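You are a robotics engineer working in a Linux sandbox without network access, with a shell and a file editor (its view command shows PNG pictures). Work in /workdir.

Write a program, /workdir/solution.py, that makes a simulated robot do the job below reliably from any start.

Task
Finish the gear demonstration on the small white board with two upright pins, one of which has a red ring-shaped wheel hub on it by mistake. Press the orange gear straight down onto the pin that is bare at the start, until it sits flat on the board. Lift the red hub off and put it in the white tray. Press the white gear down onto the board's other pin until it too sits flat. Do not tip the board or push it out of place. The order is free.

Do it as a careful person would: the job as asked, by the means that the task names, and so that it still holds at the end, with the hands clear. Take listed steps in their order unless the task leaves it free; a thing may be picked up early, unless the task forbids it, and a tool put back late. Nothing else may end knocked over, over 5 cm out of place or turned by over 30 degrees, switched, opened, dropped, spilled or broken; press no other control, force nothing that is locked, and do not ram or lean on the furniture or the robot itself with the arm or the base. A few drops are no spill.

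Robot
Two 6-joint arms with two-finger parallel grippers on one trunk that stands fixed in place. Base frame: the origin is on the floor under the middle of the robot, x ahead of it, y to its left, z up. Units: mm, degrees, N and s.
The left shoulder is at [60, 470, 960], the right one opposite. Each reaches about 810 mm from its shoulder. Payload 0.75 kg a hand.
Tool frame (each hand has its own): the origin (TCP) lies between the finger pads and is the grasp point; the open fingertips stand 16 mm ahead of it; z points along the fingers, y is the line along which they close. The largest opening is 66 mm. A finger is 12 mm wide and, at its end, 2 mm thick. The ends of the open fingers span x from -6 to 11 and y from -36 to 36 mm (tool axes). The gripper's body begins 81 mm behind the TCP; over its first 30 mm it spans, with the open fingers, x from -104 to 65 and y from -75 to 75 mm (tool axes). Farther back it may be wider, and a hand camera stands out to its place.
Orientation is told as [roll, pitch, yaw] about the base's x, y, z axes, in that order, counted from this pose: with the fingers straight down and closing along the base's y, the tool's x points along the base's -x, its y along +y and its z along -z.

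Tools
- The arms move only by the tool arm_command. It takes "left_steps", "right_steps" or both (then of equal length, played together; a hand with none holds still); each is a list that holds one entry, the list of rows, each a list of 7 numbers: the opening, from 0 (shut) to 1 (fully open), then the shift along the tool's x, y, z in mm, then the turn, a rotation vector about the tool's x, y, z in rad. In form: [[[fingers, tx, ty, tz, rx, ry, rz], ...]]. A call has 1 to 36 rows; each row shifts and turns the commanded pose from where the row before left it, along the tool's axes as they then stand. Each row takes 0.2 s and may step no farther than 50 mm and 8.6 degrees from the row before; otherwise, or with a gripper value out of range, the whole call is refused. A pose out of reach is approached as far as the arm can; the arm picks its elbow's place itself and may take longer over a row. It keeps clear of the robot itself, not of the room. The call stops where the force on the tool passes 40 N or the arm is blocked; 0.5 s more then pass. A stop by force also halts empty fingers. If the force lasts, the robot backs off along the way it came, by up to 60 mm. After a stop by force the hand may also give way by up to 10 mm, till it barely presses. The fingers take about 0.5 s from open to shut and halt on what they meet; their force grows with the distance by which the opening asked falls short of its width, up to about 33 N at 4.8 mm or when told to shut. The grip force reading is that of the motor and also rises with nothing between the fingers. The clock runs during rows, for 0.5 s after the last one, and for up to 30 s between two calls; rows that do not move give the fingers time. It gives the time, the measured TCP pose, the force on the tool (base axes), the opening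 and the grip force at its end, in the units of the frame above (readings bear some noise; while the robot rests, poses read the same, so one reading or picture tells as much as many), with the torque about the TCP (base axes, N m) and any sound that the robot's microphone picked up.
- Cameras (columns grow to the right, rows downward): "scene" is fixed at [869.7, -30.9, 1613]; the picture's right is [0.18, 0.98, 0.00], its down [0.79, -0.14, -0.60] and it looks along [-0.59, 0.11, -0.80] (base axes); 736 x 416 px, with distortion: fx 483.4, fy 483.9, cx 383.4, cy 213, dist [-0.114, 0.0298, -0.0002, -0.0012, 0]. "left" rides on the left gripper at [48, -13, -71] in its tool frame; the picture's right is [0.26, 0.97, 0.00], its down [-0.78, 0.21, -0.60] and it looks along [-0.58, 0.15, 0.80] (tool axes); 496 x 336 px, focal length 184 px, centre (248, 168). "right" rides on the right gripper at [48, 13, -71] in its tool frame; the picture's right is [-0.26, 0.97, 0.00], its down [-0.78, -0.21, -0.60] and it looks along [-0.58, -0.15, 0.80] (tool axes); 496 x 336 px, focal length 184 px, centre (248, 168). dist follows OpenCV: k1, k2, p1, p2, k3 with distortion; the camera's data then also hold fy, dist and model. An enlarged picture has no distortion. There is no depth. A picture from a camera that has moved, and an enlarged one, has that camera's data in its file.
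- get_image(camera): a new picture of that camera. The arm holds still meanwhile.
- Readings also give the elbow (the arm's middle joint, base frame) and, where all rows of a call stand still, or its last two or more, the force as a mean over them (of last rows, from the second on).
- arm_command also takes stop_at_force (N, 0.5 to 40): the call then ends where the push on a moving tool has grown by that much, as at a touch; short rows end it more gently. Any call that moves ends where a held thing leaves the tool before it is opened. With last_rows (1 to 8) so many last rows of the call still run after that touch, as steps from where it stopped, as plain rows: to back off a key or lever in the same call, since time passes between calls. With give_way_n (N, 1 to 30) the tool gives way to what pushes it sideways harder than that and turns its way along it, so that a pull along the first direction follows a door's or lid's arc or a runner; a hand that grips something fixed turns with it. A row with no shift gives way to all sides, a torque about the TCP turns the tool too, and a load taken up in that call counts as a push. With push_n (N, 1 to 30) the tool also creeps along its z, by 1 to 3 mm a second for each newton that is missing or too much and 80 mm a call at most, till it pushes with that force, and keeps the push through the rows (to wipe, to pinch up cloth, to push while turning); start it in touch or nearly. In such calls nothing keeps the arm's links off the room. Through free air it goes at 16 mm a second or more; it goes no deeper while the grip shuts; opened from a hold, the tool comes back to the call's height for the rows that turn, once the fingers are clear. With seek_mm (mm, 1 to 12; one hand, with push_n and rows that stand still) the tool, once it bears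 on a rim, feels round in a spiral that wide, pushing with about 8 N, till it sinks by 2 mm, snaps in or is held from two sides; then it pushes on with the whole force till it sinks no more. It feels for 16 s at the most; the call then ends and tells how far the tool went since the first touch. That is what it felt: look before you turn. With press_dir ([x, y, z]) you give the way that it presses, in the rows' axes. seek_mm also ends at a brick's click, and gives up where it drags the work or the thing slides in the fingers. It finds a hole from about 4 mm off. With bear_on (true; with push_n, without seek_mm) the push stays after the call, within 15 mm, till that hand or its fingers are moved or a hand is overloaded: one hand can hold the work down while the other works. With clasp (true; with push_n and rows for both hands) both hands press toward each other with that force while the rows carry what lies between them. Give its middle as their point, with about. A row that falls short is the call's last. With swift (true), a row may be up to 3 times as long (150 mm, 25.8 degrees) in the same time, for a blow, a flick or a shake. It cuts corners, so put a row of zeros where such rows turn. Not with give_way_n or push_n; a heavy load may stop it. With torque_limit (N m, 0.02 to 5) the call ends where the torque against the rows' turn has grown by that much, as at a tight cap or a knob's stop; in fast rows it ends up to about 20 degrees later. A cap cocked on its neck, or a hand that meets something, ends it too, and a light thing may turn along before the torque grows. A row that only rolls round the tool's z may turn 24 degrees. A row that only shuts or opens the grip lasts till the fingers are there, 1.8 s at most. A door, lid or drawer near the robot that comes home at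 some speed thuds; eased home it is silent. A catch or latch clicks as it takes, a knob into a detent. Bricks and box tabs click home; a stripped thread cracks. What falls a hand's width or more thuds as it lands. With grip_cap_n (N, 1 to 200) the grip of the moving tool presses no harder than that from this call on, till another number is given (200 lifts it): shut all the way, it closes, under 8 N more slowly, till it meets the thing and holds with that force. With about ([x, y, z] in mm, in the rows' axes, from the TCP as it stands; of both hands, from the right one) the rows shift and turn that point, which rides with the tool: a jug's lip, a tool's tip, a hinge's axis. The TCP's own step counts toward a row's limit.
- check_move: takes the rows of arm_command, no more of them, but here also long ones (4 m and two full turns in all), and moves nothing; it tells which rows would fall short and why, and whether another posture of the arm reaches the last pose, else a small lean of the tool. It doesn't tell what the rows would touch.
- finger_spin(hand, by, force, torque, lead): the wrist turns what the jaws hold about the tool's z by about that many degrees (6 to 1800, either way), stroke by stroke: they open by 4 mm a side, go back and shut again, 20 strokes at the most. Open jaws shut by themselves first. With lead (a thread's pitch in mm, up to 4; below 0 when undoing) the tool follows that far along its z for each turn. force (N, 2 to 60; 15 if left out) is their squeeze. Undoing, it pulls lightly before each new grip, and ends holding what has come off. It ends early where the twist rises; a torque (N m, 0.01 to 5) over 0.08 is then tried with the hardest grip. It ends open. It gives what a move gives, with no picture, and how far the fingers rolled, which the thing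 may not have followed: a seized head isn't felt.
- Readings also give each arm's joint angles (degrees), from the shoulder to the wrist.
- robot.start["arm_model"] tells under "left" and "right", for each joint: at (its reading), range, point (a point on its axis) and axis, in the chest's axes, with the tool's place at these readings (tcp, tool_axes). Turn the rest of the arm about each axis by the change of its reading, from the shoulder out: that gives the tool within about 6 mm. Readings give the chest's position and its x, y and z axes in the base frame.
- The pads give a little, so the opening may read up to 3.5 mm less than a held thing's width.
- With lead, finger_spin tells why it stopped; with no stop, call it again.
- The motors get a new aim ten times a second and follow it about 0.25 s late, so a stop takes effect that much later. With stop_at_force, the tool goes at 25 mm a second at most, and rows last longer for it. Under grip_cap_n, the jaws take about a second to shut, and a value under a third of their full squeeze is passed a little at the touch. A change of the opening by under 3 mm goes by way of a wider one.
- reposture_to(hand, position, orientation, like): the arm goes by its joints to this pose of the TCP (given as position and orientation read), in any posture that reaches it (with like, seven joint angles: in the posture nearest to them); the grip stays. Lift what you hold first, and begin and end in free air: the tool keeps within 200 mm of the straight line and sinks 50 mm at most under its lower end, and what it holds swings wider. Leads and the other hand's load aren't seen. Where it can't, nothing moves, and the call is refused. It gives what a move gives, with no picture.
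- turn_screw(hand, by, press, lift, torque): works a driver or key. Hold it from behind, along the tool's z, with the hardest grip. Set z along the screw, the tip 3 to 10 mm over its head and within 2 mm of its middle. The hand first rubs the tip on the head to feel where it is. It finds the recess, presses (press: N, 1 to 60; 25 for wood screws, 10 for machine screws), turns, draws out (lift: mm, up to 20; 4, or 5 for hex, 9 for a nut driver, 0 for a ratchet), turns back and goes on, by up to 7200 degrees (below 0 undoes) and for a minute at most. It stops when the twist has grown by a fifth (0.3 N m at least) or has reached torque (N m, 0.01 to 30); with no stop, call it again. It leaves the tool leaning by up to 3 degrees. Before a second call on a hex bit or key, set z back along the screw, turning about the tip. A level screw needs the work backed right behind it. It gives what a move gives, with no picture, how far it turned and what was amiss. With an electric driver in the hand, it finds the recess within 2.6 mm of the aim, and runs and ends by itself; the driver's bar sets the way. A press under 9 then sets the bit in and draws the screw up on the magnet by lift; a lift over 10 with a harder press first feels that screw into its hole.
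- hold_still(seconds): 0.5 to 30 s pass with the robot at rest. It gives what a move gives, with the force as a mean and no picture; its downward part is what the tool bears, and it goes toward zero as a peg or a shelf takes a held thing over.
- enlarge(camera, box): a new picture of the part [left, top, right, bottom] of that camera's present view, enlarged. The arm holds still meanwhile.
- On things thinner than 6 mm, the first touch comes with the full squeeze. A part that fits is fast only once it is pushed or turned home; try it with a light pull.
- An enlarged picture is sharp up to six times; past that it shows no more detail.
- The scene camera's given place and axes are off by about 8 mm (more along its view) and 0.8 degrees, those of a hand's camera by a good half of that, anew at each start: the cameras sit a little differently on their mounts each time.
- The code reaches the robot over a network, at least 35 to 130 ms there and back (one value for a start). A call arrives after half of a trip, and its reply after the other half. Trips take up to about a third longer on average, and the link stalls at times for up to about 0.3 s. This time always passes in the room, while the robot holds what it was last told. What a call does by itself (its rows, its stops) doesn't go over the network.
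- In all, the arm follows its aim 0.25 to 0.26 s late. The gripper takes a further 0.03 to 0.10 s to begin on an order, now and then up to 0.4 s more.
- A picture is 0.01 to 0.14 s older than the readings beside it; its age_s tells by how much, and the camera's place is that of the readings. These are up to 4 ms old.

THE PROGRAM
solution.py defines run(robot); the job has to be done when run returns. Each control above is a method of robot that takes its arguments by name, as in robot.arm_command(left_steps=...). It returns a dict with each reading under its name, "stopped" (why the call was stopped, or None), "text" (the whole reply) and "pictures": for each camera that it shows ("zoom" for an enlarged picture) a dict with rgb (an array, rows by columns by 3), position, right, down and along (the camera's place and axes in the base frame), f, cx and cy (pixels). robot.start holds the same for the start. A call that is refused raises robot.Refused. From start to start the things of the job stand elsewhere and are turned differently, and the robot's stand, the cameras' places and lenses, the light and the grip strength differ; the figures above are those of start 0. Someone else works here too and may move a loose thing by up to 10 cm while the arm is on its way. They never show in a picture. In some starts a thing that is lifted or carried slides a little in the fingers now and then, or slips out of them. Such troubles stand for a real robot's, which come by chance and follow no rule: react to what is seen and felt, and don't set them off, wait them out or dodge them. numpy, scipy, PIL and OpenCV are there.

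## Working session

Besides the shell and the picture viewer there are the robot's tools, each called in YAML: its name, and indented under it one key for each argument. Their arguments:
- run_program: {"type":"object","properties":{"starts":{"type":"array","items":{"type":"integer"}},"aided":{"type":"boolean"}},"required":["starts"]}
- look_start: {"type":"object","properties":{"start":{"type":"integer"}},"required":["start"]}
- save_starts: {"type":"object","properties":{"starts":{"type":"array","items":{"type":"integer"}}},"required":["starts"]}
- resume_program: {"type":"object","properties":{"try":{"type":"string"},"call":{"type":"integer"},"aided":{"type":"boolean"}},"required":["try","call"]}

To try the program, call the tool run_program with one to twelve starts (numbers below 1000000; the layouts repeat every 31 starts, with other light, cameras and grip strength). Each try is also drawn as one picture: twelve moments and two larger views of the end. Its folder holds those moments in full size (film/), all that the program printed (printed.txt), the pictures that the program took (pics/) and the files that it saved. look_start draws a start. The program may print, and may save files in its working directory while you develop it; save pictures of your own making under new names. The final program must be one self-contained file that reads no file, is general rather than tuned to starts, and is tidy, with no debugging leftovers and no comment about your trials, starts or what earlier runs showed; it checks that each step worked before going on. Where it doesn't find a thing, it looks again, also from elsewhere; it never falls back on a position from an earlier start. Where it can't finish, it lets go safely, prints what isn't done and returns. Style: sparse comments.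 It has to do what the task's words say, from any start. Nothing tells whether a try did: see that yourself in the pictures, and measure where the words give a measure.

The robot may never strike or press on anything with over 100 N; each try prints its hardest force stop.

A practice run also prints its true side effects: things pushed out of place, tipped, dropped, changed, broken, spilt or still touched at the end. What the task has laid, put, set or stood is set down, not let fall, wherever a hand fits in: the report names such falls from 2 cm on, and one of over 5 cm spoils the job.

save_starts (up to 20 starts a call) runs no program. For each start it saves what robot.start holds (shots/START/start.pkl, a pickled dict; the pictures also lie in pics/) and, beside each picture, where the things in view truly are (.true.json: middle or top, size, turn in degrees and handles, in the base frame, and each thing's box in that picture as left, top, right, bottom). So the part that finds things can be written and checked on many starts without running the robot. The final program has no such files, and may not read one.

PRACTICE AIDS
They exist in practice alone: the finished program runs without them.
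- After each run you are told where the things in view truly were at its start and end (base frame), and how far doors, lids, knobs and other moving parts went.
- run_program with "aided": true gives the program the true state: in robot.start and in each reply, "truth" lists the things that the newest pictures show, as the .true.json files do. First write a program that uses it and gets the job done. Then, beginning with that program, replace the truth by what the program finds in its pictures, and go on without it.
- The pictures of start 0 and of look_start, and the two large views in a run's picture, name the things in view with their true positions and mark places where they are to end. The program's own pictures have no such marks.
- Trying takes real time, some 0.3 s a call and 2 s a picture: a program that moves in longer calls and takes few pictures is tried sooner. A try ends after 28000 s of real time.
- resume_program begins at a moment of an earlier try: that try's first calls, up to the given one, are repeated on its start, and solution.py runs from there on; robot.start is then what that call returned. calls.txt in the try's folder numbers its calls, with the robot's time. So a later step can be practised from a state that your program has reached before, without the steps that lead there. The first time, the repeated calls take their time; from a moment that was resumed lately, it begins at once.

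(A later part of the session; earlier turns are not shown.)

View /workdir/out/sheet0.png

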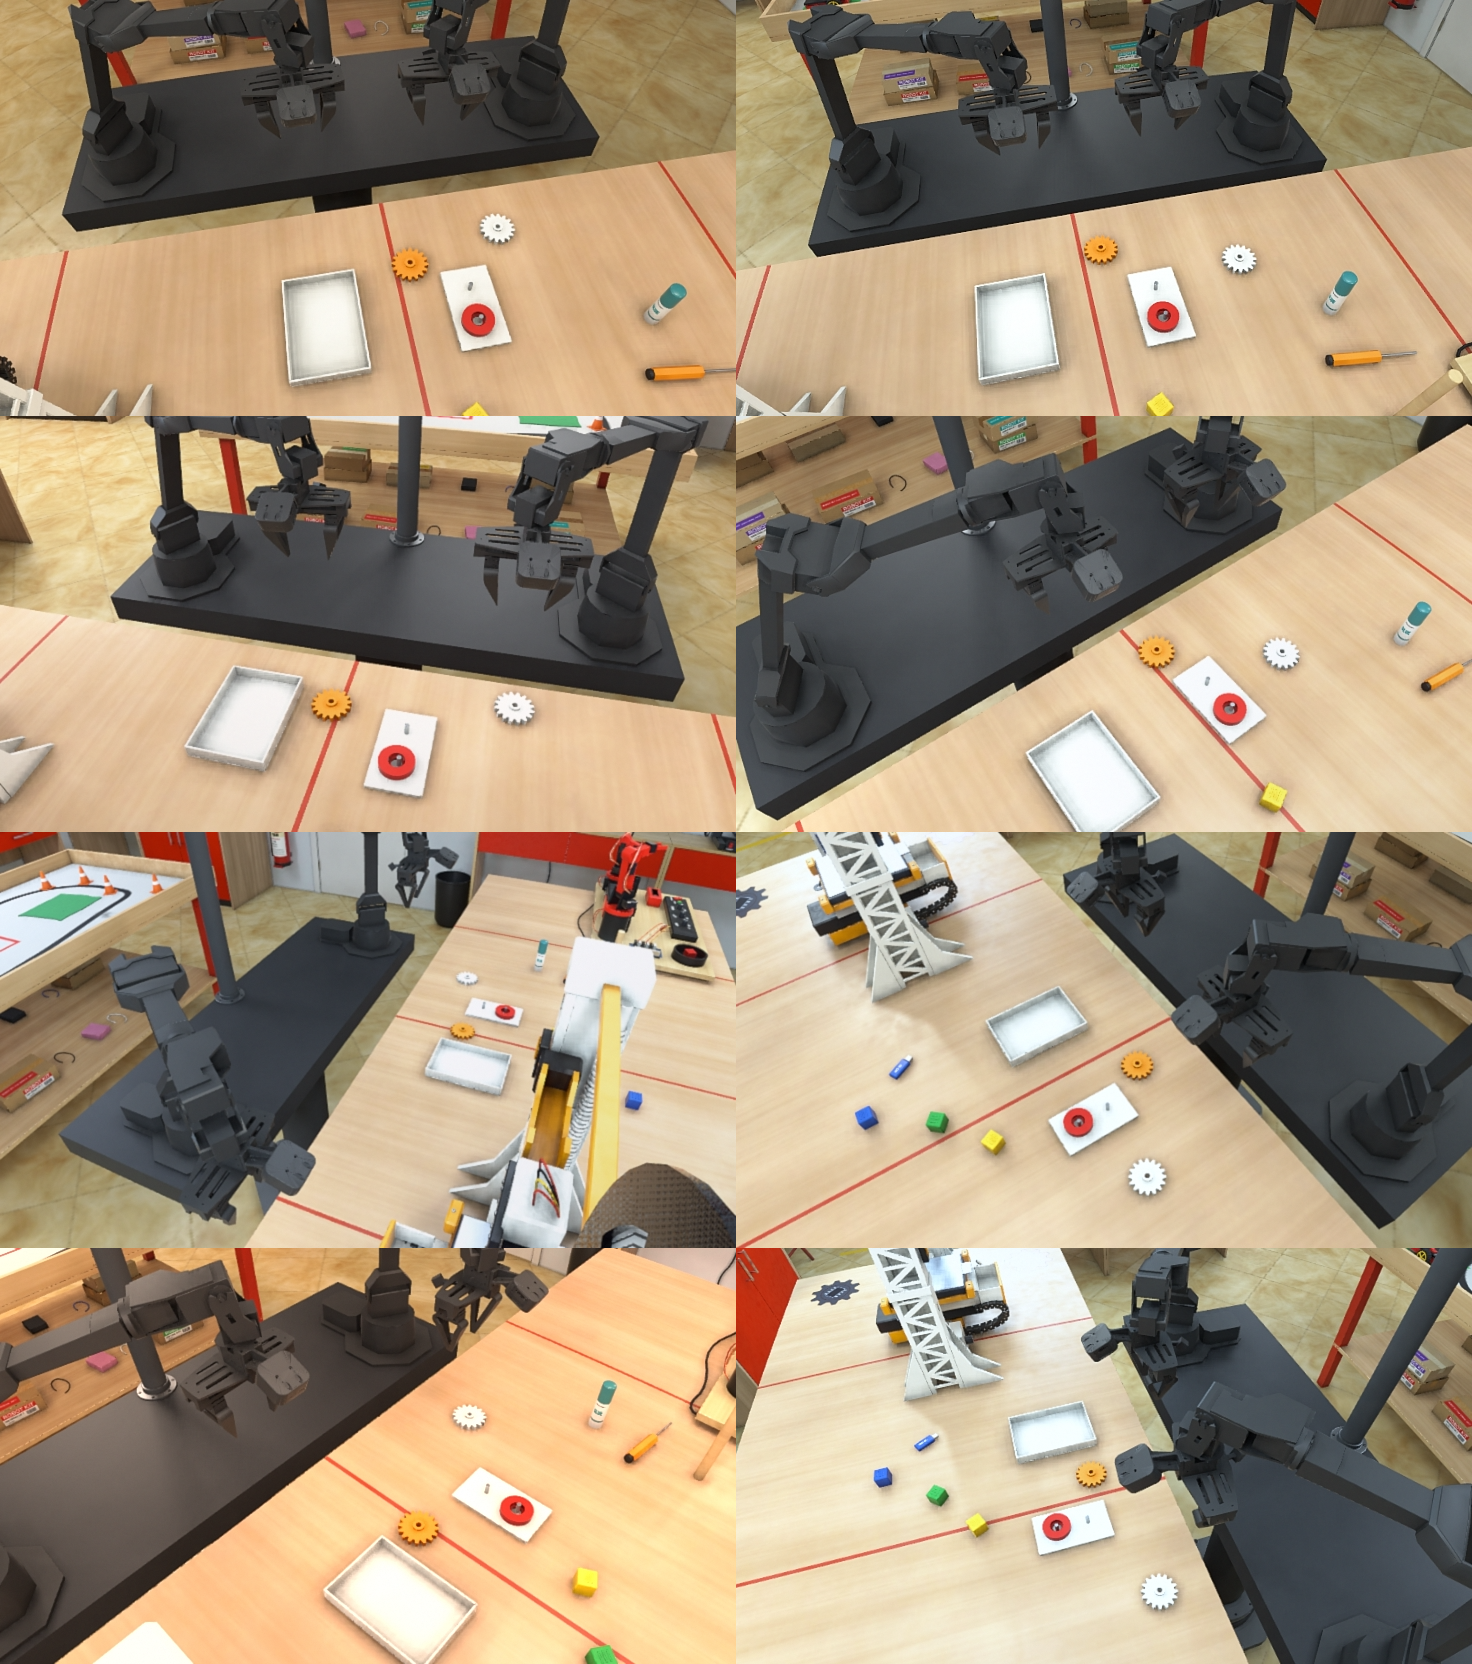

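View /workdir/out/sheet1.png

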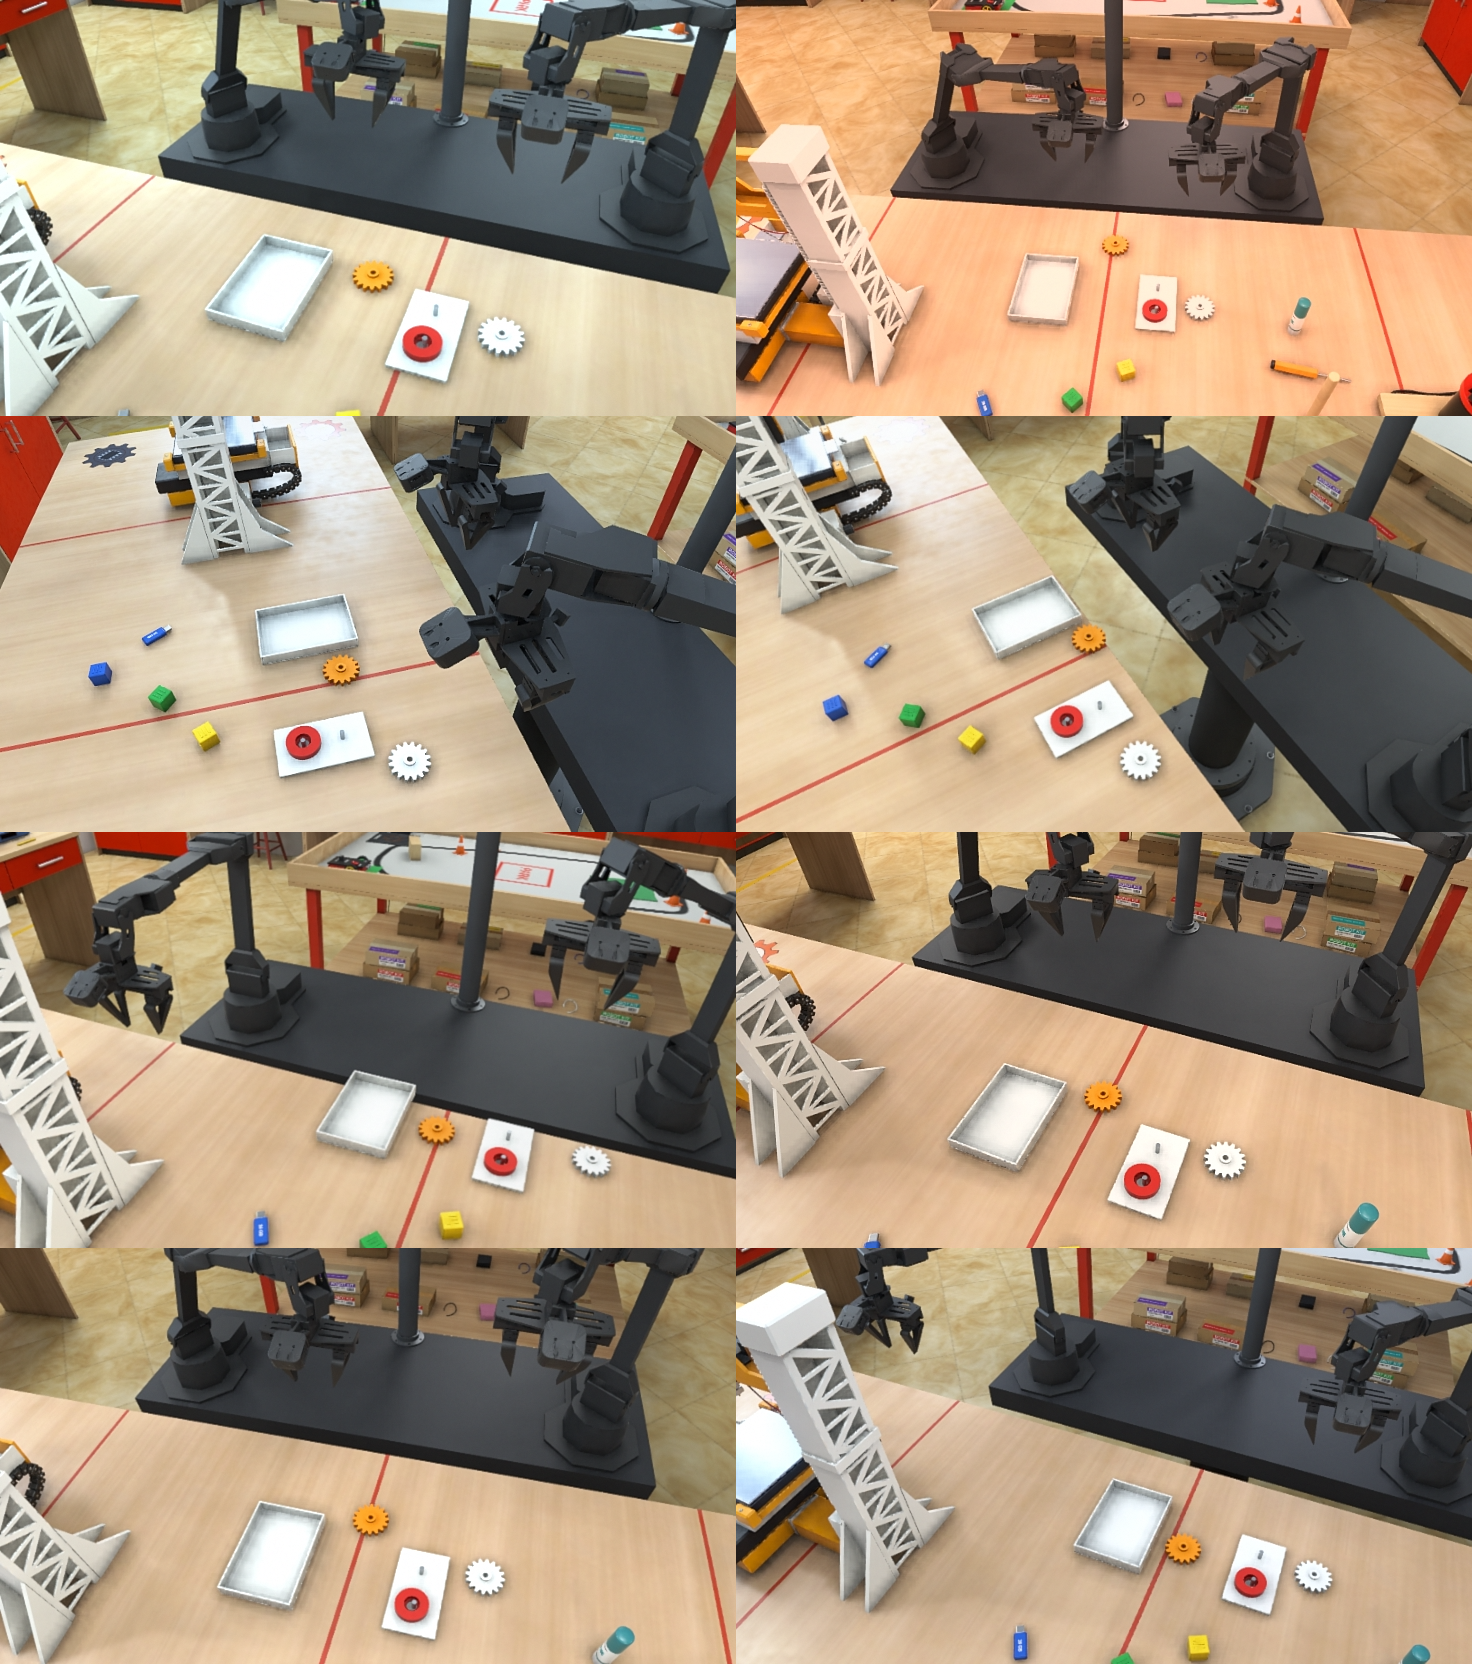

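View /workdir/out/sheet2.png

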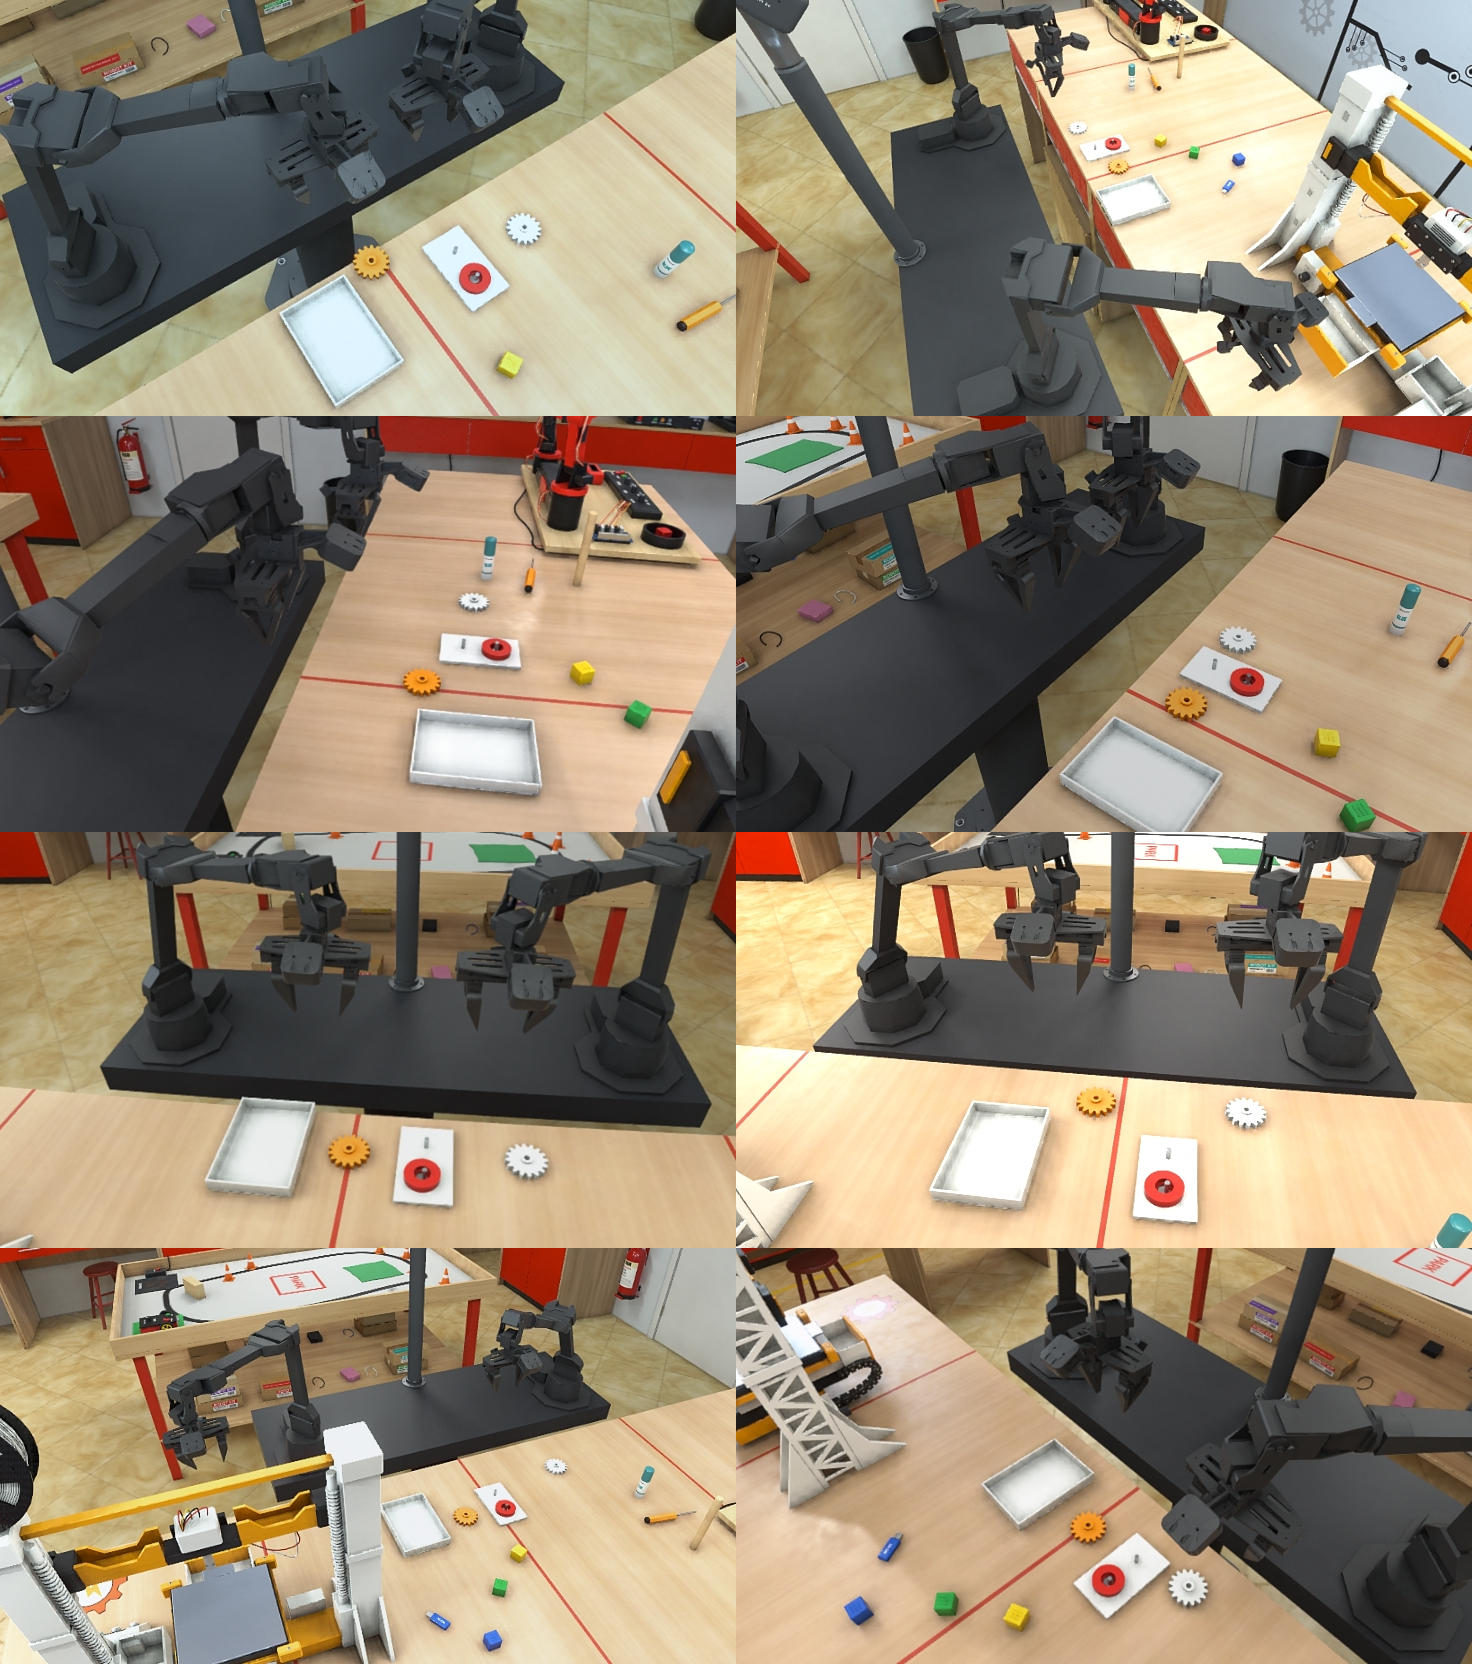

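View /workdir/out/sheet3.png

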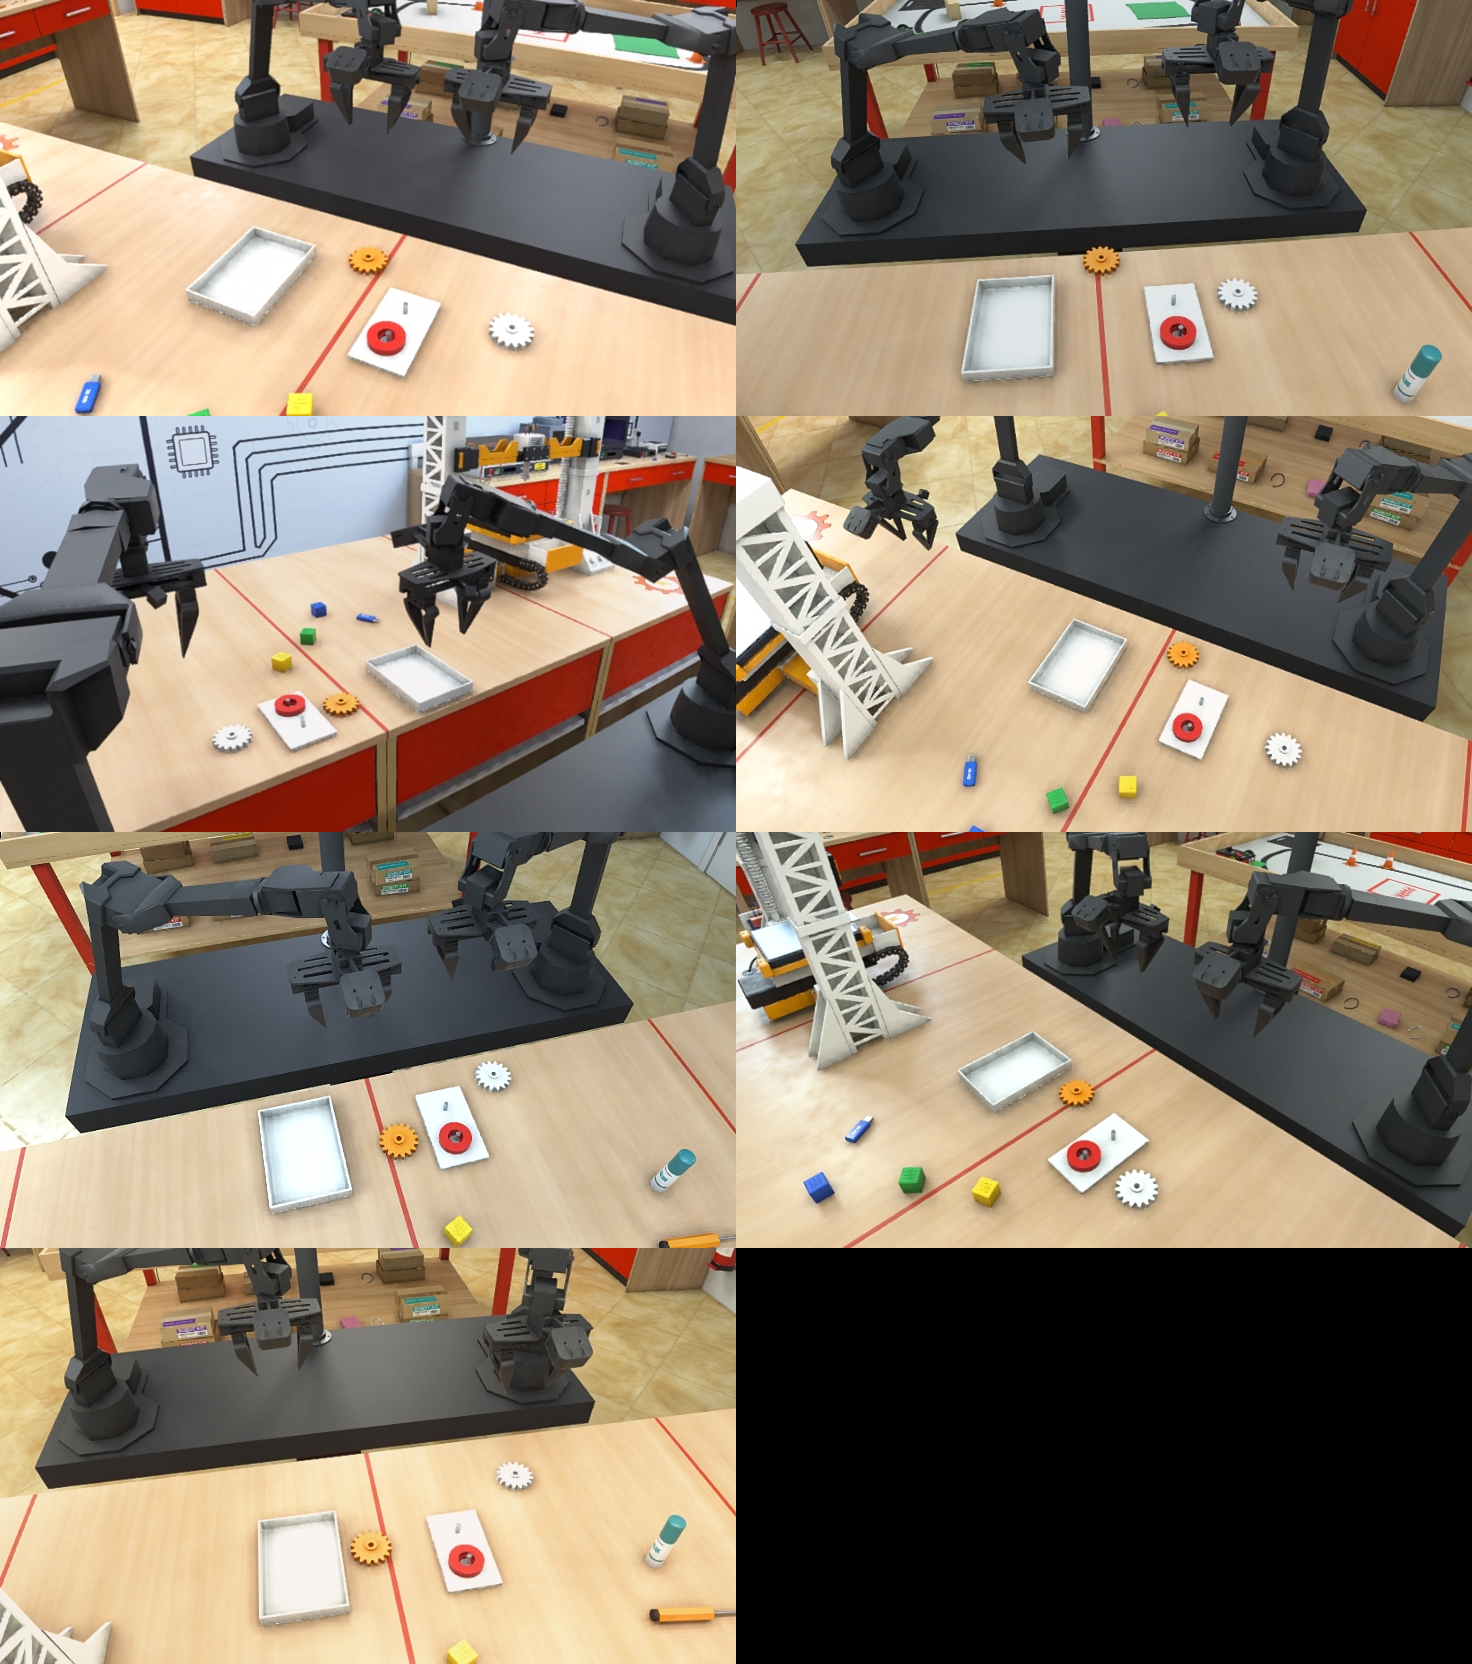

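```bash
cd /workdir; cat > dev/base.py <<'E'
import numpy as np, pickle, cv2, time
from scipy.spatial.transform import Rotation as Rot
R0=np.diag([-1.,1,-1])
def rpy2R(o): return Rot.from_euler('xyz',o,degrees=True).as_matrix()@R0
def R2rpy(R): return Rot.from_matrix(R@R0).as_euler('xyz',degrees=True)
class Arm:
    def __init__(s,robot,side):
        s.r=robot; s.side=side; s.take(robot.start); s.cp=s.p.copy(); s.cR=s.R.copy(); s.g=1.0
    def take(s,d):
        s.d=d; s.p=np.array(d[s.side+'_position'],float); s.R=rpy2R(d[s.side+'_orientation'])
    def rows(s,p,R,g=None,step=30,hold=1):
        if g is not None: s.g=g
        rv=Rot.from_matrix(s.cR.T@R).as_rotvec()
        n=int(max(1,np.ceil(np.linalg.norm(p-s.cp)/step),np.ceil(np.linalg.norm(rv)/0.12)))
        rows=[]; Rc=s.cR; dR=Rot.from_rotvec(rv/n).as_matrix()
        for i in range(n):
            rows.append([s.g]+list(map(float,Rc.T@(p-s.cp)/n))+list(map(float,rv/n))); Rc=Rc@dR
        rows+= [[s.g,0,0,0,0,0,0]]*hold
        return rows
    def go(s,p,R=None,g=None,step=30,hold=1,**kw):
        p=np.array(p,float); R=s.cR if R is None else R
        rows=s.rows(p,R,g,step,hold)
        d=s.r.arm_command(**{s.side+'_steps':[rows]},**kw)
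        s.cp=p; s.cR=R; s.take(d)
        print('go',np.round(p,1),np.round(R2rpy(R),1),'->',s.p,d[s.side+'_orientation'],'err',np.round(s.p-p,1),'F',d[s.side+'_wrist_force'],'w',d[s.side+'_width'],d[s.side+'_grasp_force'],'t',d['time'],d['stopped'],list(d.get('pictures',{})))
        return d
E
cat dev/base.py > solution.py; cat >> solution.py <<'E'
def run(robot):
    L=Arm(robot,'left')
    T={}
    for t in robot.start['truth']: print(t)
    print(robot.start.keys())
    log=[]
    d=L.go([480,170,1050],R0); print(d['text'], d.keys())
    for i in range(2): L.go(L.cp)
    d=robot.get_image(camera='left'); log.append(d); print(d['text'],d.keys())
    L.go([520,170,990],R0)
    d=robot.get_image(camera='left'); log.append(d)
    d=robot.enlarge(camera='left',box=[148,100,348,236]); log.append(d); print(d['text'], {k:(v.shape if k=='rgb' else v) for k,v in d['pictures']['zoom'].items()})
    for k in range(5): L.go(L.cp+[1,0,0])
    for k in range(5): L.go(L.cp+[-1,0,0])
    for k in range(5): L.go(L.cp+[0,1,0])
    for k in range(5): L.go(L.cp+[0,-1,0])
    for k in range(5): L.go(L.cp+[0,0,1])
    for k in range(5): L.go(L.cp+[0,0,-1])
    L.go([533,170,960],R0)
    d=robot.get_image(camera='left'); log.append(d)
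    d=robot.enlarge(camera='left',box=[198,100,298,168]); log.append(d); print(d['text'], {k:(v.shape if k=='rgb' else v) for k,v in d['pictures']['zoom'].items()})
    L.go([468,84,980],R0)
    L.go([468,84,950],R0)
    d=robot.get_image(camera='left'); log.append(d)
    d=robot.enlarge(camera='left',box=[178,80,318,200]); log.append(d); print(d['text'], {k:(v.shape if k=='rgb' else v) for k,v in d['pictures']['zoom'].items()})
    d=robot.enlarge(camera='scene',box=[410,250,540,360]); log.append(d); print(d['text'], {k:(v.shape if k=='rgb' else v) for k,v in d['pictures']['zoom'].items()})
    L.go([468,84,1000],R0)
    pickle.dump(log,open('log.pkl','wb'))
E
```

```text
(no output)
```

run_program:
  starts: [0]
  aided: true

```text
start 0: the program ran to its end; ended at 40 s after 46 calls; force stops 0; side effects: none; picture: runs/003_start0/film.png
truly, at the start (base frame, mm): bored gear middle [468.0, 84.0, 904.0], turned -20.0 degrees; first gear pin top [533.0, 170.0, 908.0], turned -90.0 degrees; wheel hub middle [591.0, 166.0, 913.0], turned 0.0 degrees; white sorting tray top [553.0, -70.0, 903.0], turned 0.0 degrees; bored gear middle [425.0, 253.0, 904.0], turned 84.0 degrees; second gear pin top [591.0, 170.0, 908.0], turned -90.0 degrees; gear board middle [563.0, 170.0, 913.0], turned 0.0 degrees; sorting tray middle [553.0, -70.0, 911.0], turned 0.0 degrees; second island drawer middle [486.0, 351.0, 784.0], slid to 0.0 (shut 0.0, open 312.0); third island drawer middle [486.0, -233.0, 784.0], slid to 0.0 (shut 0.0, open 312.0)
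truly, at the end (base frame, mm): bored gear middle [468.0, 84.0, 904.0], turned -20.0 degrees; first gear pin top [533.0, 170.0, 908.0], turned -90.0 degrees; wheel hub middle [591.0, 166.0, 913.0], turned 0.0 degrees; white sorting tray top [553.0, -70.0, 903.0], turned 0.0 degrees; bored gear middle [425.0, 253.0, 904.0], turned 84.0 degrees; second gear pin top [591.0, 170.0, 908.0], turned -90.0 degrees; gear board middle [563.0, 170.0, 913.0], turned 0.0 degrees; sorting tray middle [553.0, -70.0, 911.0], turned 0.0 degrees; wheel hub rib middle [603.0, 166.0, 915.0], slid to -0.0 (shut 0.0, open 2.0); printed cube middle [733.0, 120.0, 914.0], turned 25.0 degrees; printed cube middle [803.0, 30.0, 914.0], turned 50.0 degrees; second island drawer middle [486.0, 351.0, 784.0], slid to 0.0 (shut 0.0, open 312.0); third island drawer middle [486.0, -233.0, 784.0], slid to 0.0 (shut 0.0, open 312.0); memory stick middle [823.0, -130.0, 905.0], turned 30.0 degrees; glue stick middle [640.0, 450.0, 948.0], turned 0.0 degrees; second pull-out board middle [528.0, 351.0, 681.0], slid to 0.0 (shut 0.0, open 300.0)
truly, parts that move: second island drawer slides from 0 (shut) to 312 (open) mm: 0 at the start, 0 to 0 on the way, 0 at the end; third island drawer slides from 0 (shut) to 312 (open) mm: 0 at the start, 0 to 0 on the way, 0 at the end; second pull-out board slides from 0 (shut) to 300 (open) mm: 0 at the start, 0 to 0 on the way, 0 at the end; wheel hub rib slides from 0 (shut) to 2 (open) mm: -0 at the start, -0 to -0 on the way, -0 at the end; third pull-out board slides from 0 (shut) to 300 (open) mm: 0 at the start, 0 to 0 on the way, 0 at the end
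7, -0.1] err [ 0.8  0.  -3.8] F [-18.0, 11.9, -7.1] w 65.7 0.1 t 28.0 None []
go [520. 170. 994.] [0. 0. 0.] -> [520.5 170.2 989.4] [0.0, 0.7, -0.1] err [ 0.5  0.2 -4.6] F [-13.2, 9.6, -6.3] w 65.7 0.1 t 29.0 None []
go [520. 170. 995.] [0. 0. 0.] -> [521.1 170.  991.5] [0.0, 0.6, -0.1] err [ 1.1  0.  -3.5] F [-11.9, 7.8, -5.5] w 65.7 0.1 t 29.9 None []
go [520. 170. 994.] [0. 0. 0.] -> [520.7 170.2 991.4] [0.0, 0.6, -0.1] err [ 0.7  0.2 -2.6] F [-1.4, 0.8, 0.8] w 65.7 0.1 t 30.9 None []
go [520. 170. 993.] [0. 0. 0.] -> [520.7 170.1 991.3] [0.0, 0.6, -0.1] err [ 0.7  0.1 -1.7] F [-1.1, 1.5, 1.2] w 65.7 0.0 t 31.9 None []
go [520. 170. 992.] [0. 0. 0.] -> [520.9 169.9 991.2] [-0.1, 0.5, -0.1] err [ 0.9 -0.1 -0.8] F [4.1, -2.0, 4.2] w 65.7 0.1 t 32.9 None []
go [520. 170. 991.] [0. 0. 0.] -> [520.7 170.  990. ] [-0.1, 0.5, -0.1] err [ 0.7  0.  -1. ] F [11.9, -7.3, 6.4] w 65.7 0.0 t 33.9 None []
go [520. 170. 990.] [0. 0. 0.] -> [520.8 169.6 989.3] [-0.1, 0.5, -0.1] err [ 0.8 -0.4 -0.7] F [-1.8, 0.9, 2.3] w 65.7 0.0 t 34.8 None []
go [533. 170. 960.] [0. 0. 0.] -> [532.9 167.3 965.5] [-0.5, -0.1, -0.2] err [-0.1 -2.7  5.5] F [4.2, -3.6, 6.5] w 65.7 0.1 t 36.0 None []
4.94 times; it has an f, cx and cy of its own {'position': array([ 485. ,  155.9, 1036.6]), 'right': array([-0.2532,  0.9673, -0.0096]), 'down': array([0.7742, 0.2086, 0.5976]), 'along': array([ 0.58  ,  0.144 , -0.8018]), 'f': 907.6, 'cx': 248.0, 'cy': 336.0, 'age_s': 0.105, 'rgb': (336, 496, 3)}
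go [468.  84. 980.] [0. 0. 0.] -> [469.   83.8 973.8] [0.3, 0.7, -0.2] err [ 1.  -0.2 -6.2] F [11.2, -10.0, 3.3] w 65.7 0.1 t 37.7 None []
go [468.  84. 950.] [0. 0. 0.] -> [468.5  84.1 944. ] [0.1, 0.4, -0.2] err [ 0.5  0.1 -6. ] F [-8.6, 9.3, -4.9] w 65.7 0.0 t 38.7 None []
2.80 times; it has an f, cx and cy of its own {'position': array([ 420.9,   72.5, 1021.9]), 'right': array([-0.2535,  0.9673, -0.007 ]), 'down': array([0.7745, 0.2074, 0.5976]), 'along': array([ 0.5795,  0.1461, -0.8018]), 'f': 514.3, 'cx': 248.0, 'cy': 246.4, 'age_s': 0.11, 'rgb': (336, 496, 3)}
3.67 times; it has an f, cx and cy of its own {'position': array([ 869.7,  -30.9, 1613. ]), 'right': array([0.1801, 0.9836, 0.    ]), 'down': array([ 0.7905, -0.1447, -0.5951]), 'along': array([-0.5854,  0.1072, -0.8036]), 'f': 1774.2, 'cx': 24.7, 'cy': -135.9, 'age_s': 0.082, 'rgb': (416, 736, 3)}
go [ 468.   84. 1000.] [0. 0. 0.] -> [467.7  84.8 980.4] [0.5, 0.8, -0.1] err [ -0.3   0.8 -19.6] F [1.1, 0.5, 0.4] w 65.7 0.1 t 40.0 None []
```

```bash
cd /workdir/runs/003_start0; ls . pics film; cut -c1-220 printed.txt | head -100; head -20 calls.txt
```

```text
.:
calls.txt
film
film.png
log.pkl
pics
printed.txt
solution.py

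film:
00_0s.png
01_5s.png
02_5s.png
03_11s.png
04_17s.png
05_23s.png
06_23s.png
07_29s.png
08_35s.png
09_40s.png
10_40s.png
11_40s.png

pics:
000_left.json
000_left.png
000_right.json
000_right.png
000_scene.json
000_scene.png
004_left.json
004_left.png
007_left.json
007_left.png
008_zoom.json
008_zoom.png
045_left.json
045_left.png
046_zoom.json
046_zoom.png
049_left.json
049_left.png
050_zoom.json
050_zoom.png
051_zoom.json
051_zoom.png
{'name': 'bored gear', 'centre': [468.0, 84.0, 904.0], 'size': [50.0, 50.0, 9.0], 'yaw': -20.0, 'tilt': 0, 'foot_top_z': [900.0, 909.0]}
{'name': 'first gear pin', 'top': [533.0, 170.0, 908.0], 'size': [20.0, 20.0], 'yaw': -90.0}
{'name': 'wheel hub', 'centre': [591.0, 166.0, 913.0], 'size': [52.0, 52.0, 11.0], 'yaw': 0.0, 'tilt': 0, 'foot_top_z': [908.0, 919.0]}
{'name': 'white sorting tray', 'top': [553.0, -70.0, 903.0], 'size': [156.0, 106.0], 'yaw': 0.0}
{'name': 'bored gear', 'centre': [425.0, 253.0, 904.0], 'size': [50.0, 50.0, 9.0], 'yaw': 84.0, 'tilt': 0, 'foot_top_z': [900.0, 909.0]}
{'name': 'second gear pin', 'top': [591.0, 170.0, 908.0], 'size': [20.0, 20.0], 'yaw': -90.0}
{'name': 'gear board', 'centre': [563.0, 170.0, 913.0], 'size': [140.0, 80.0, 26.0], 'yaw': 0.0, 'tilt': 0, 'foot_top_z': [900.0, 926.0]}
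{'name': 'sorting tray', 'centre': [553.0, -70.0, 911.0], 'size': [170.0, 120.0, 22.0], 'yaw': 0.0, 'tilt': 0, 'foot_top_z': [900.0, 922.0]}
{'name': 'second island drawer', 'centre': [486.0, 351.0, 784.0], 'handles': [[336.0, 351.0, 730.0]], 'moves': 'slides', 'axis': [-1.0, 0.0, 0.0], 'now': 0.0, 'shut_open': [0.0, 312.0]}
{'name': 'third island drawer', 'centre': [486.0, -233.0, 784.0], 'handles': [[336.0, -233.0, 730.0]], 'moves': 'slides', 'axis': [-1.0, 0.0, 0.0], 'now': 0.0, 'shut_open': [0.0, 312.0]}
dict_keys(['stopped', 'text', 'time', 'left_position', 'left_orientation', 'left_wrist_force', 'left_moment', 'left_width', 'left_grasp_force', 'left_joint angles', 'left_elbow', 'right_position', 'right_orientation', 'r
go [ 480.  170. 1050.] [0. 0. 0.] -> [ 480.6  168.6 1057.1] [-0.9, -0.8, -0.1] err [ 0.6 -1.4  7.1] F [-2.3, 0.2, 2.9] w 65.7 0.0 t 2.0 None []
time: 2.0
left_position: [480.6, 168.6, 1057.1]
left_orientation: [-0.9, -0.8, -0.1]
left_wrist_force: [-2.3, 0.2, 2.9]
left_moment: [-0.16, -0.34, 0.06]
left_width: 65.7
left_grasp_force: 0.0
left_joint angles: [35.5, 36.9, 0.0, 35.1, 0.3, 106.8, 35.4]
left_elbow: [243.6, 335.9, 1166.5]
right_position: [282.8, -64.0, 1076.1]
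right_orientation: [-0.6, 0.4, 0.1]
right_wrist_force: [4.8, 8.6, 5.7]
right_moment: [-0.33, 0.16, -0.01]
right_width: 65.9
right_grasp_force: 0.1
right_joint angles: [61.2, 23.0, 0.0, 54.9, 0.1, 102.8, 61.1]
right_elbow: [143.1, -318.9, 1214.3]
left joints allow a turn about the tool's z of: [210.0, -140.0]
chest position: [-0.0, -0.2, 959.8]
chest axes: [[1.0, 0.0, 0.0], [0.0, 1.0, 0.0], [0.0, 0.0, 1.0]] dict_keys(['stopped', 'text', 'time', 'left_position', 'left_orientation', 'left_wrist_force', 'left_moment', 'left_width', 'left_grasp_force', 'left_joint 
go [ 480.  170. 1050.] [0. 0. 0.] -> [ 480.1  169.1 1055.9] [-0.8, -0.6, -0.1] err [ 0.1 -0.9  5.9] F [2.0, -0.9, 4.1] w 65.7 0.1 t 3.0 None []
go [ 480.  170. 1050.] [0. 0. 0.] -> [ 480.1  169.2 1055.6] [-0.8, -0.6, -0.1] err [ 0.1 -0.8  5.6] F [0.9, -0.3, 3.7] w 65.7 0.0 t 3.9 None []
taken dict_keys(['stopped', 'text', 'taken', 'truth', 'pictures'])
go [520. 170. 990.] [0. 0. 0.] -> [517.4 169.5 992.2] [-0.2, 0.3, -0.1] err [-2.6 -0.5  2.2] F [-21.8, 14.4, -5.9] w 65.7 0.0 t 5.4 None []
2.47 times; it has an f, cx and cy of its own {'position': array([ 470.9,  157.3, 1063.1]), 'right': array([-0.2543,  0.9671, -0.0031]), 'down': array([0.7778, 0.2065, 0.5935]), 'along': array([ 0.5747,  0.1486, -0.8049]
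go [521. 170. 990.] [0. 0. 0.] -> [518.6 169.3 992.1] [-0.3, 0.2, -0.1] err [-2.4 -0.7  2.1] F [-22.7, 14.5, -6.9] w 65.7 0.0 t 6.5 None []
go [522. 170. 990.] [0. 0. 0.] -> [521.1 168.7 991.7] [-0.4, 0.0, -0.1] err [-0.9 -1.3  1.7] F [-25.1, 13.5, -8.9] w 65.7 0.1 t 7.5 None []
go [523. 170. 990.] [0. 0. 0.] -> [521.6 168.6 992. ] [-0.4, 0.0, -0.1] err [-1.4 -1.4  2. ] F [-23.4, 14.5, -9.3] w 65.7 0.2 t 8.5 None []
go [524. 170. 990.] [0. 0. 0.] -> [523.3 168.4 991.6] [-0.4, 0.0, -0.1] err [-0.7 -1.6  1.6] F [-22.8, 14.6, -8.4] w 65.7 0.1 t 9.4 None []
go [525. 170. 990.] [0. 0. 0.] -> [524.2 168.7 992. ] [-0.4, 0.0, -0.1] err [-0.8 -1.3  2. ] F [-23.4, 14.0, -9.1] w 65.7 0.1 t 10.4 None []
go [524. 170. 990.] [0. 0. 0.] -> [524.1 168.9 991.9] [-0.4, 0.0, -0.1] err [ 0.1 -1.1  1.9] F [-19.0, 11.4, -6.1] w 65.7 0.0 t 11.4 None []
go [523. 170. 990.] [0. 0. 0.] -> [523.4 169.6 991.6] [-0.4, 0.0, -0.1] err [ 0.4 -0.4  1.6] F [-1.2, 0.9, 2.0] w 65.7 0.0 t 12.4 None []
go [522. 170. 990.] [0. 0. 0.] -> [522.4 170.2 989.5] [-0.3, 0.3, -0.1] err [ 0.4  0.2 -0.5] F [9.7, -6.3, 7.4] w 65.7 0.1 t 13.3 None []
go [521. 170. 990.] [0. 0. 0.] -> [522.3 170.2 989.3] [-0.3, 0.3, -0.2] err [ 1.3  0.2 -0.7] F [9.4, -6.5, 5.0] w 65.7 0.1 t 14.3 None []
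go [520. 170. 990.] [0. 0. 0.] -> [521.6 170.7 986.7] [-0.1, 0.5, -0.2] err [ 1.6  0.7 -3.3] F [13.2, -8.0, 5.7] w 65.7 0.1 t 15.3 None []
go [520. 171. 990.] [0. 0. 0.] -> [521.1 171.  984.8] [0.0, 0.6, -0.2] err [ 1.1  0.  -5.2] F [13.1, -8.4, 5.9] w 65.7 0.1 t 16.3 None []
go [520. 172. 990.] [0. 0. 0.] -> [521.  171.  984.6] [0.0, 0.7, -0.2] err [ 1.  -1.  -5.4] F [14.5, -9.6, 6.2] w 65.7 0.0 t 17.2 None []
go [520. 173. 990.] [0. 0. 0.] -> [520.1 171.5 981.9] [0.1, 0.9, -0.2] err [ 0.1 -1.5 -8.1] F [18.5, -11.5, 7.0] w 65.7 0.1 t 18.2 None []
go [520. 174. 990.] [0. 0. 0.] -> [520.4 171.9 981.9] [0.2, 0.9, -0.2] err [ 0.4 -2.1 -8.1] F [15.9, -11.4, 5.5] w 65.7 0.1 t 19.2 None []
go [520. 175. 990.] [0. 0. 0.] -> [519.9 172.8 979.9] [0.3, 1.1, -0.2] err [ -0.1  -2.2 -10.1] F [20.3, -14.2, 6.8] w 65.7 0.0 t 20.2 None []
go [520. 174. 990.] [0. 0. 0.] -> [520.1 172.9 980. ] [0.2, 1.1, -0.2] err [  0.1  -1.1 -10. ] F [15.5, -10.9, 5.8] w 65.7 0.0 t 21.2 None []
go [520. 173. 990.] [0. 0. 0.] -> [520.2 172.8 980.1] [0.2, 1.1, -0.2] err [ 0.2 -0.2 -9.9] F [5.6, -4.4, -0.2] w 65.7 0.1 t 22.1 None []
go [520. 172. 990.] [0. 0. 0.] -> [520.6 172.8 980.2] [0.2, 1.1, -0.2] err [ 0.6  0.8 -9.8] F [-5.3, 3.3, -5.4] w 65.7 0.1 t 23.1 None []
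go [520. 171. 990.] [0. 0. 0.] -> [521.1 172.2 981.9] [0.1, 0.9, -0.1] err [ 1.1  1.2 -8.1] F [-13.4, 9.2, -7.4] w 65.7 0.0 t 24.1 None []
go [520. 170. 990.] [0. 0. 0.] -> [520.7 171.1 983.5] [0.1, 0.8, -0.1] err [ 0.7  1.1 -6.5] F [-13.6, 9.6, -7.6] w 65.7 0.1 t 25.1 None []
go [520. 170. 991.] [0. 0. 0.] -> [520.8 170.4 986.3] [0.0, 0.7, -0.1] err [ 0.8  0.4 -4.7] F [-17.9, 12.2, -9.2] w 65.7 0.1 t 26.0 None []
go [520. 170. 992.] [0. 0. 0.] -> [520.7 170.5 987.5] [0.0, 0.7, -0.1] err [ 0.7  0.5 -4.5] F [-16.4, 11.7, -7.6] w 65.7 0.0 t 27.0 None []
go [520. 170. 993.] [0. 0. 0.] -> [520.8 170.  989.2] [0.0, 0.7, -0.1] err [ 0.8  0.  -3.8] F [-18.0, 11.9, -7.1] w 65.7 0.1 t 28.0 None []
go [520. 170. 994.] [0. 0. 0.] -> [520.5 170.2 989.4] [0.0, 0.7, -0.1] err [ 0.5  0.2 -4.6] F [-13.2, 9.6, -6.3] w 65.7 0.1 t 29.0 None []
go [520. 170. 995.] [0. 0. 0.] -> [521.1 170.  991.5] [0.0, 0.6, -0.1] err [ 1.1  0.  -3.5] F [-11.9, 7.8, -5.5] w 65.7 0.1 t 29.9 None []
go [520. 170. 994.] [0. 0. 0.] -> [520.7 170.2 991.4] [0.0, 0.6, -0.1] err [ 0.7  0.2 -2.6] F [-1.4, 0.8, 0.8] w 65.7 0.1 t 30.9 None []
go [520. 170. 993.] [0. 0. 0.] -> [520.7 170.1 991.3] [0.0, 0.6, -0.1] err [ 0.7  0.1 -1.7] F [-1.1, 1.5, 1.2] w 65.7 0.0 t 31.9 None []
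go [520. 170. 992.] [0. 0. 0.] -> [520.9 169.9 991.2] [-0.1, 0.5, -0.1] err [ 0.9 -0.1 -0.8] F [4.1, -2.0, 4.2] w 65.7 0.1 t 32.9 None []
go [520. 170. 991.] [0. 0. 0.] -> [520.7 170.  990. ] [-0.1, 0.5, -0.1] err [ 0.7  0.  -1. ] F [11.9, -7.3, 6.4] w 65.7 0.0 t 33.9 None []
go [520. 170. 990.] [0. 0. 0.] -> [520.8 169.6 989.3] [-0.1, 0.5, -0.1] err [ 0.8 -0.4 -0.7] F [-1.8, 0.9, 2.3] w 65.7 0.0 t 34.8 None []
go [533. 170. 960.] [0. 0. 0.] -> [532.9 167.3 965.5] [-0.5, -0.1, -0.2] err [-0.1 -2.7  5.5] F [4.2, -3.6, 6.5] w 65.7 0.1 t 36.0 None []
4.94 times; it has an f, cx and cy of its own {'position': array([ 485. ,  155.9, 1036.6]), 'right': array([-0.2532,  0.9673, -0.0096]), 'down': array([0.7742, 0.2086, 0.5976]), 'along': array([ 0.58  ,  0.144 , -0.8018]
go [468.  84. 980.] [0. 0. 0.] -> [469.   83.8 973.8] [0.3, 0.7, -0.2] err [ 1.  -0.2 -6.2] F [11.2, -10.0, 3.3] w 65.7 0.1 t 37.7 None []
go [468.  84. 950.] [0. 0. 0.] -> [468.5  84.1 944. ] [0.1, 0.4, -0.2] err [ 0.5  0.1 -6. ] F [-8.6, 9.3, -4.9] w 65.7 0.0 t 38.7 None []
2.80 times; it has an f, cx and cy of its own {'position': array([ 420.9,   72.5, 1021.9]), 'right': array([-0.2535,  0.9673, -0.007 ]), 'down': array([0.7745, 0.2074, 0.5976]), 'along': array([ 0.5795,  0.1461, -0.8018]
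3.67 times; it has an f, cx and cy of its own {'position': array([ 869.7,  -30.9, 1613. ]), 'right': array([0.1801, 0.9836, 0.    ]), 'down': array([ 0.7905, -0.1447, -0.5951]), 'along': array([-0.5854,  0.1072, -0.8036]
go [ 468.   84. 1000.] [0. 0. 0.] -> [467.7  84.8 980.4] [0.5, 0.8, -0.1] err [ -0.3   0.8 -19.6] F [1.1, 0.5, 0.4] w 65.7 0.1 t 40.0 None []
1 2.0 s arm_command
2 3.0 s arm_command
3 3.9 s arm_command
4 4.0 s get_image
5 5.4 s arm_command
6 5.5 s get_image
7 5.5 s enlarge
8 6.5 s arm_command
9 7.5 s arm_command
10 8.5 s arm_command
11 9.4 s arm_command
12 10.4 s arm_command
13 11.4 s arm_command
14 12.4 s arm_command
15 13.3 s arm_command
16 14.3 s arm_command
17 15.3 s arm_command
18 16.3 s arm_command
19 17.2 s arm_command
20 18.2 s arm_command
```

```bash
cd /workdir/runs/003_start0/pics; python3 -c "
import cv2,numpy as np
n=['004_left','007_left','008_zoom','045_left','046_zoom','049_left','050_zoom','051_zoom']
I=[cv2.resize(cv2.imread(x+'.png'),(744,504),interpolation=cv2.INTER_CUBIC) for x in n]
cv2.imwrite('/workdir/out/a.png',np.vstack([np.hstack(I[i:i+2]) for i in range(0,8,2)]))
"
```

```text
(no output)
```

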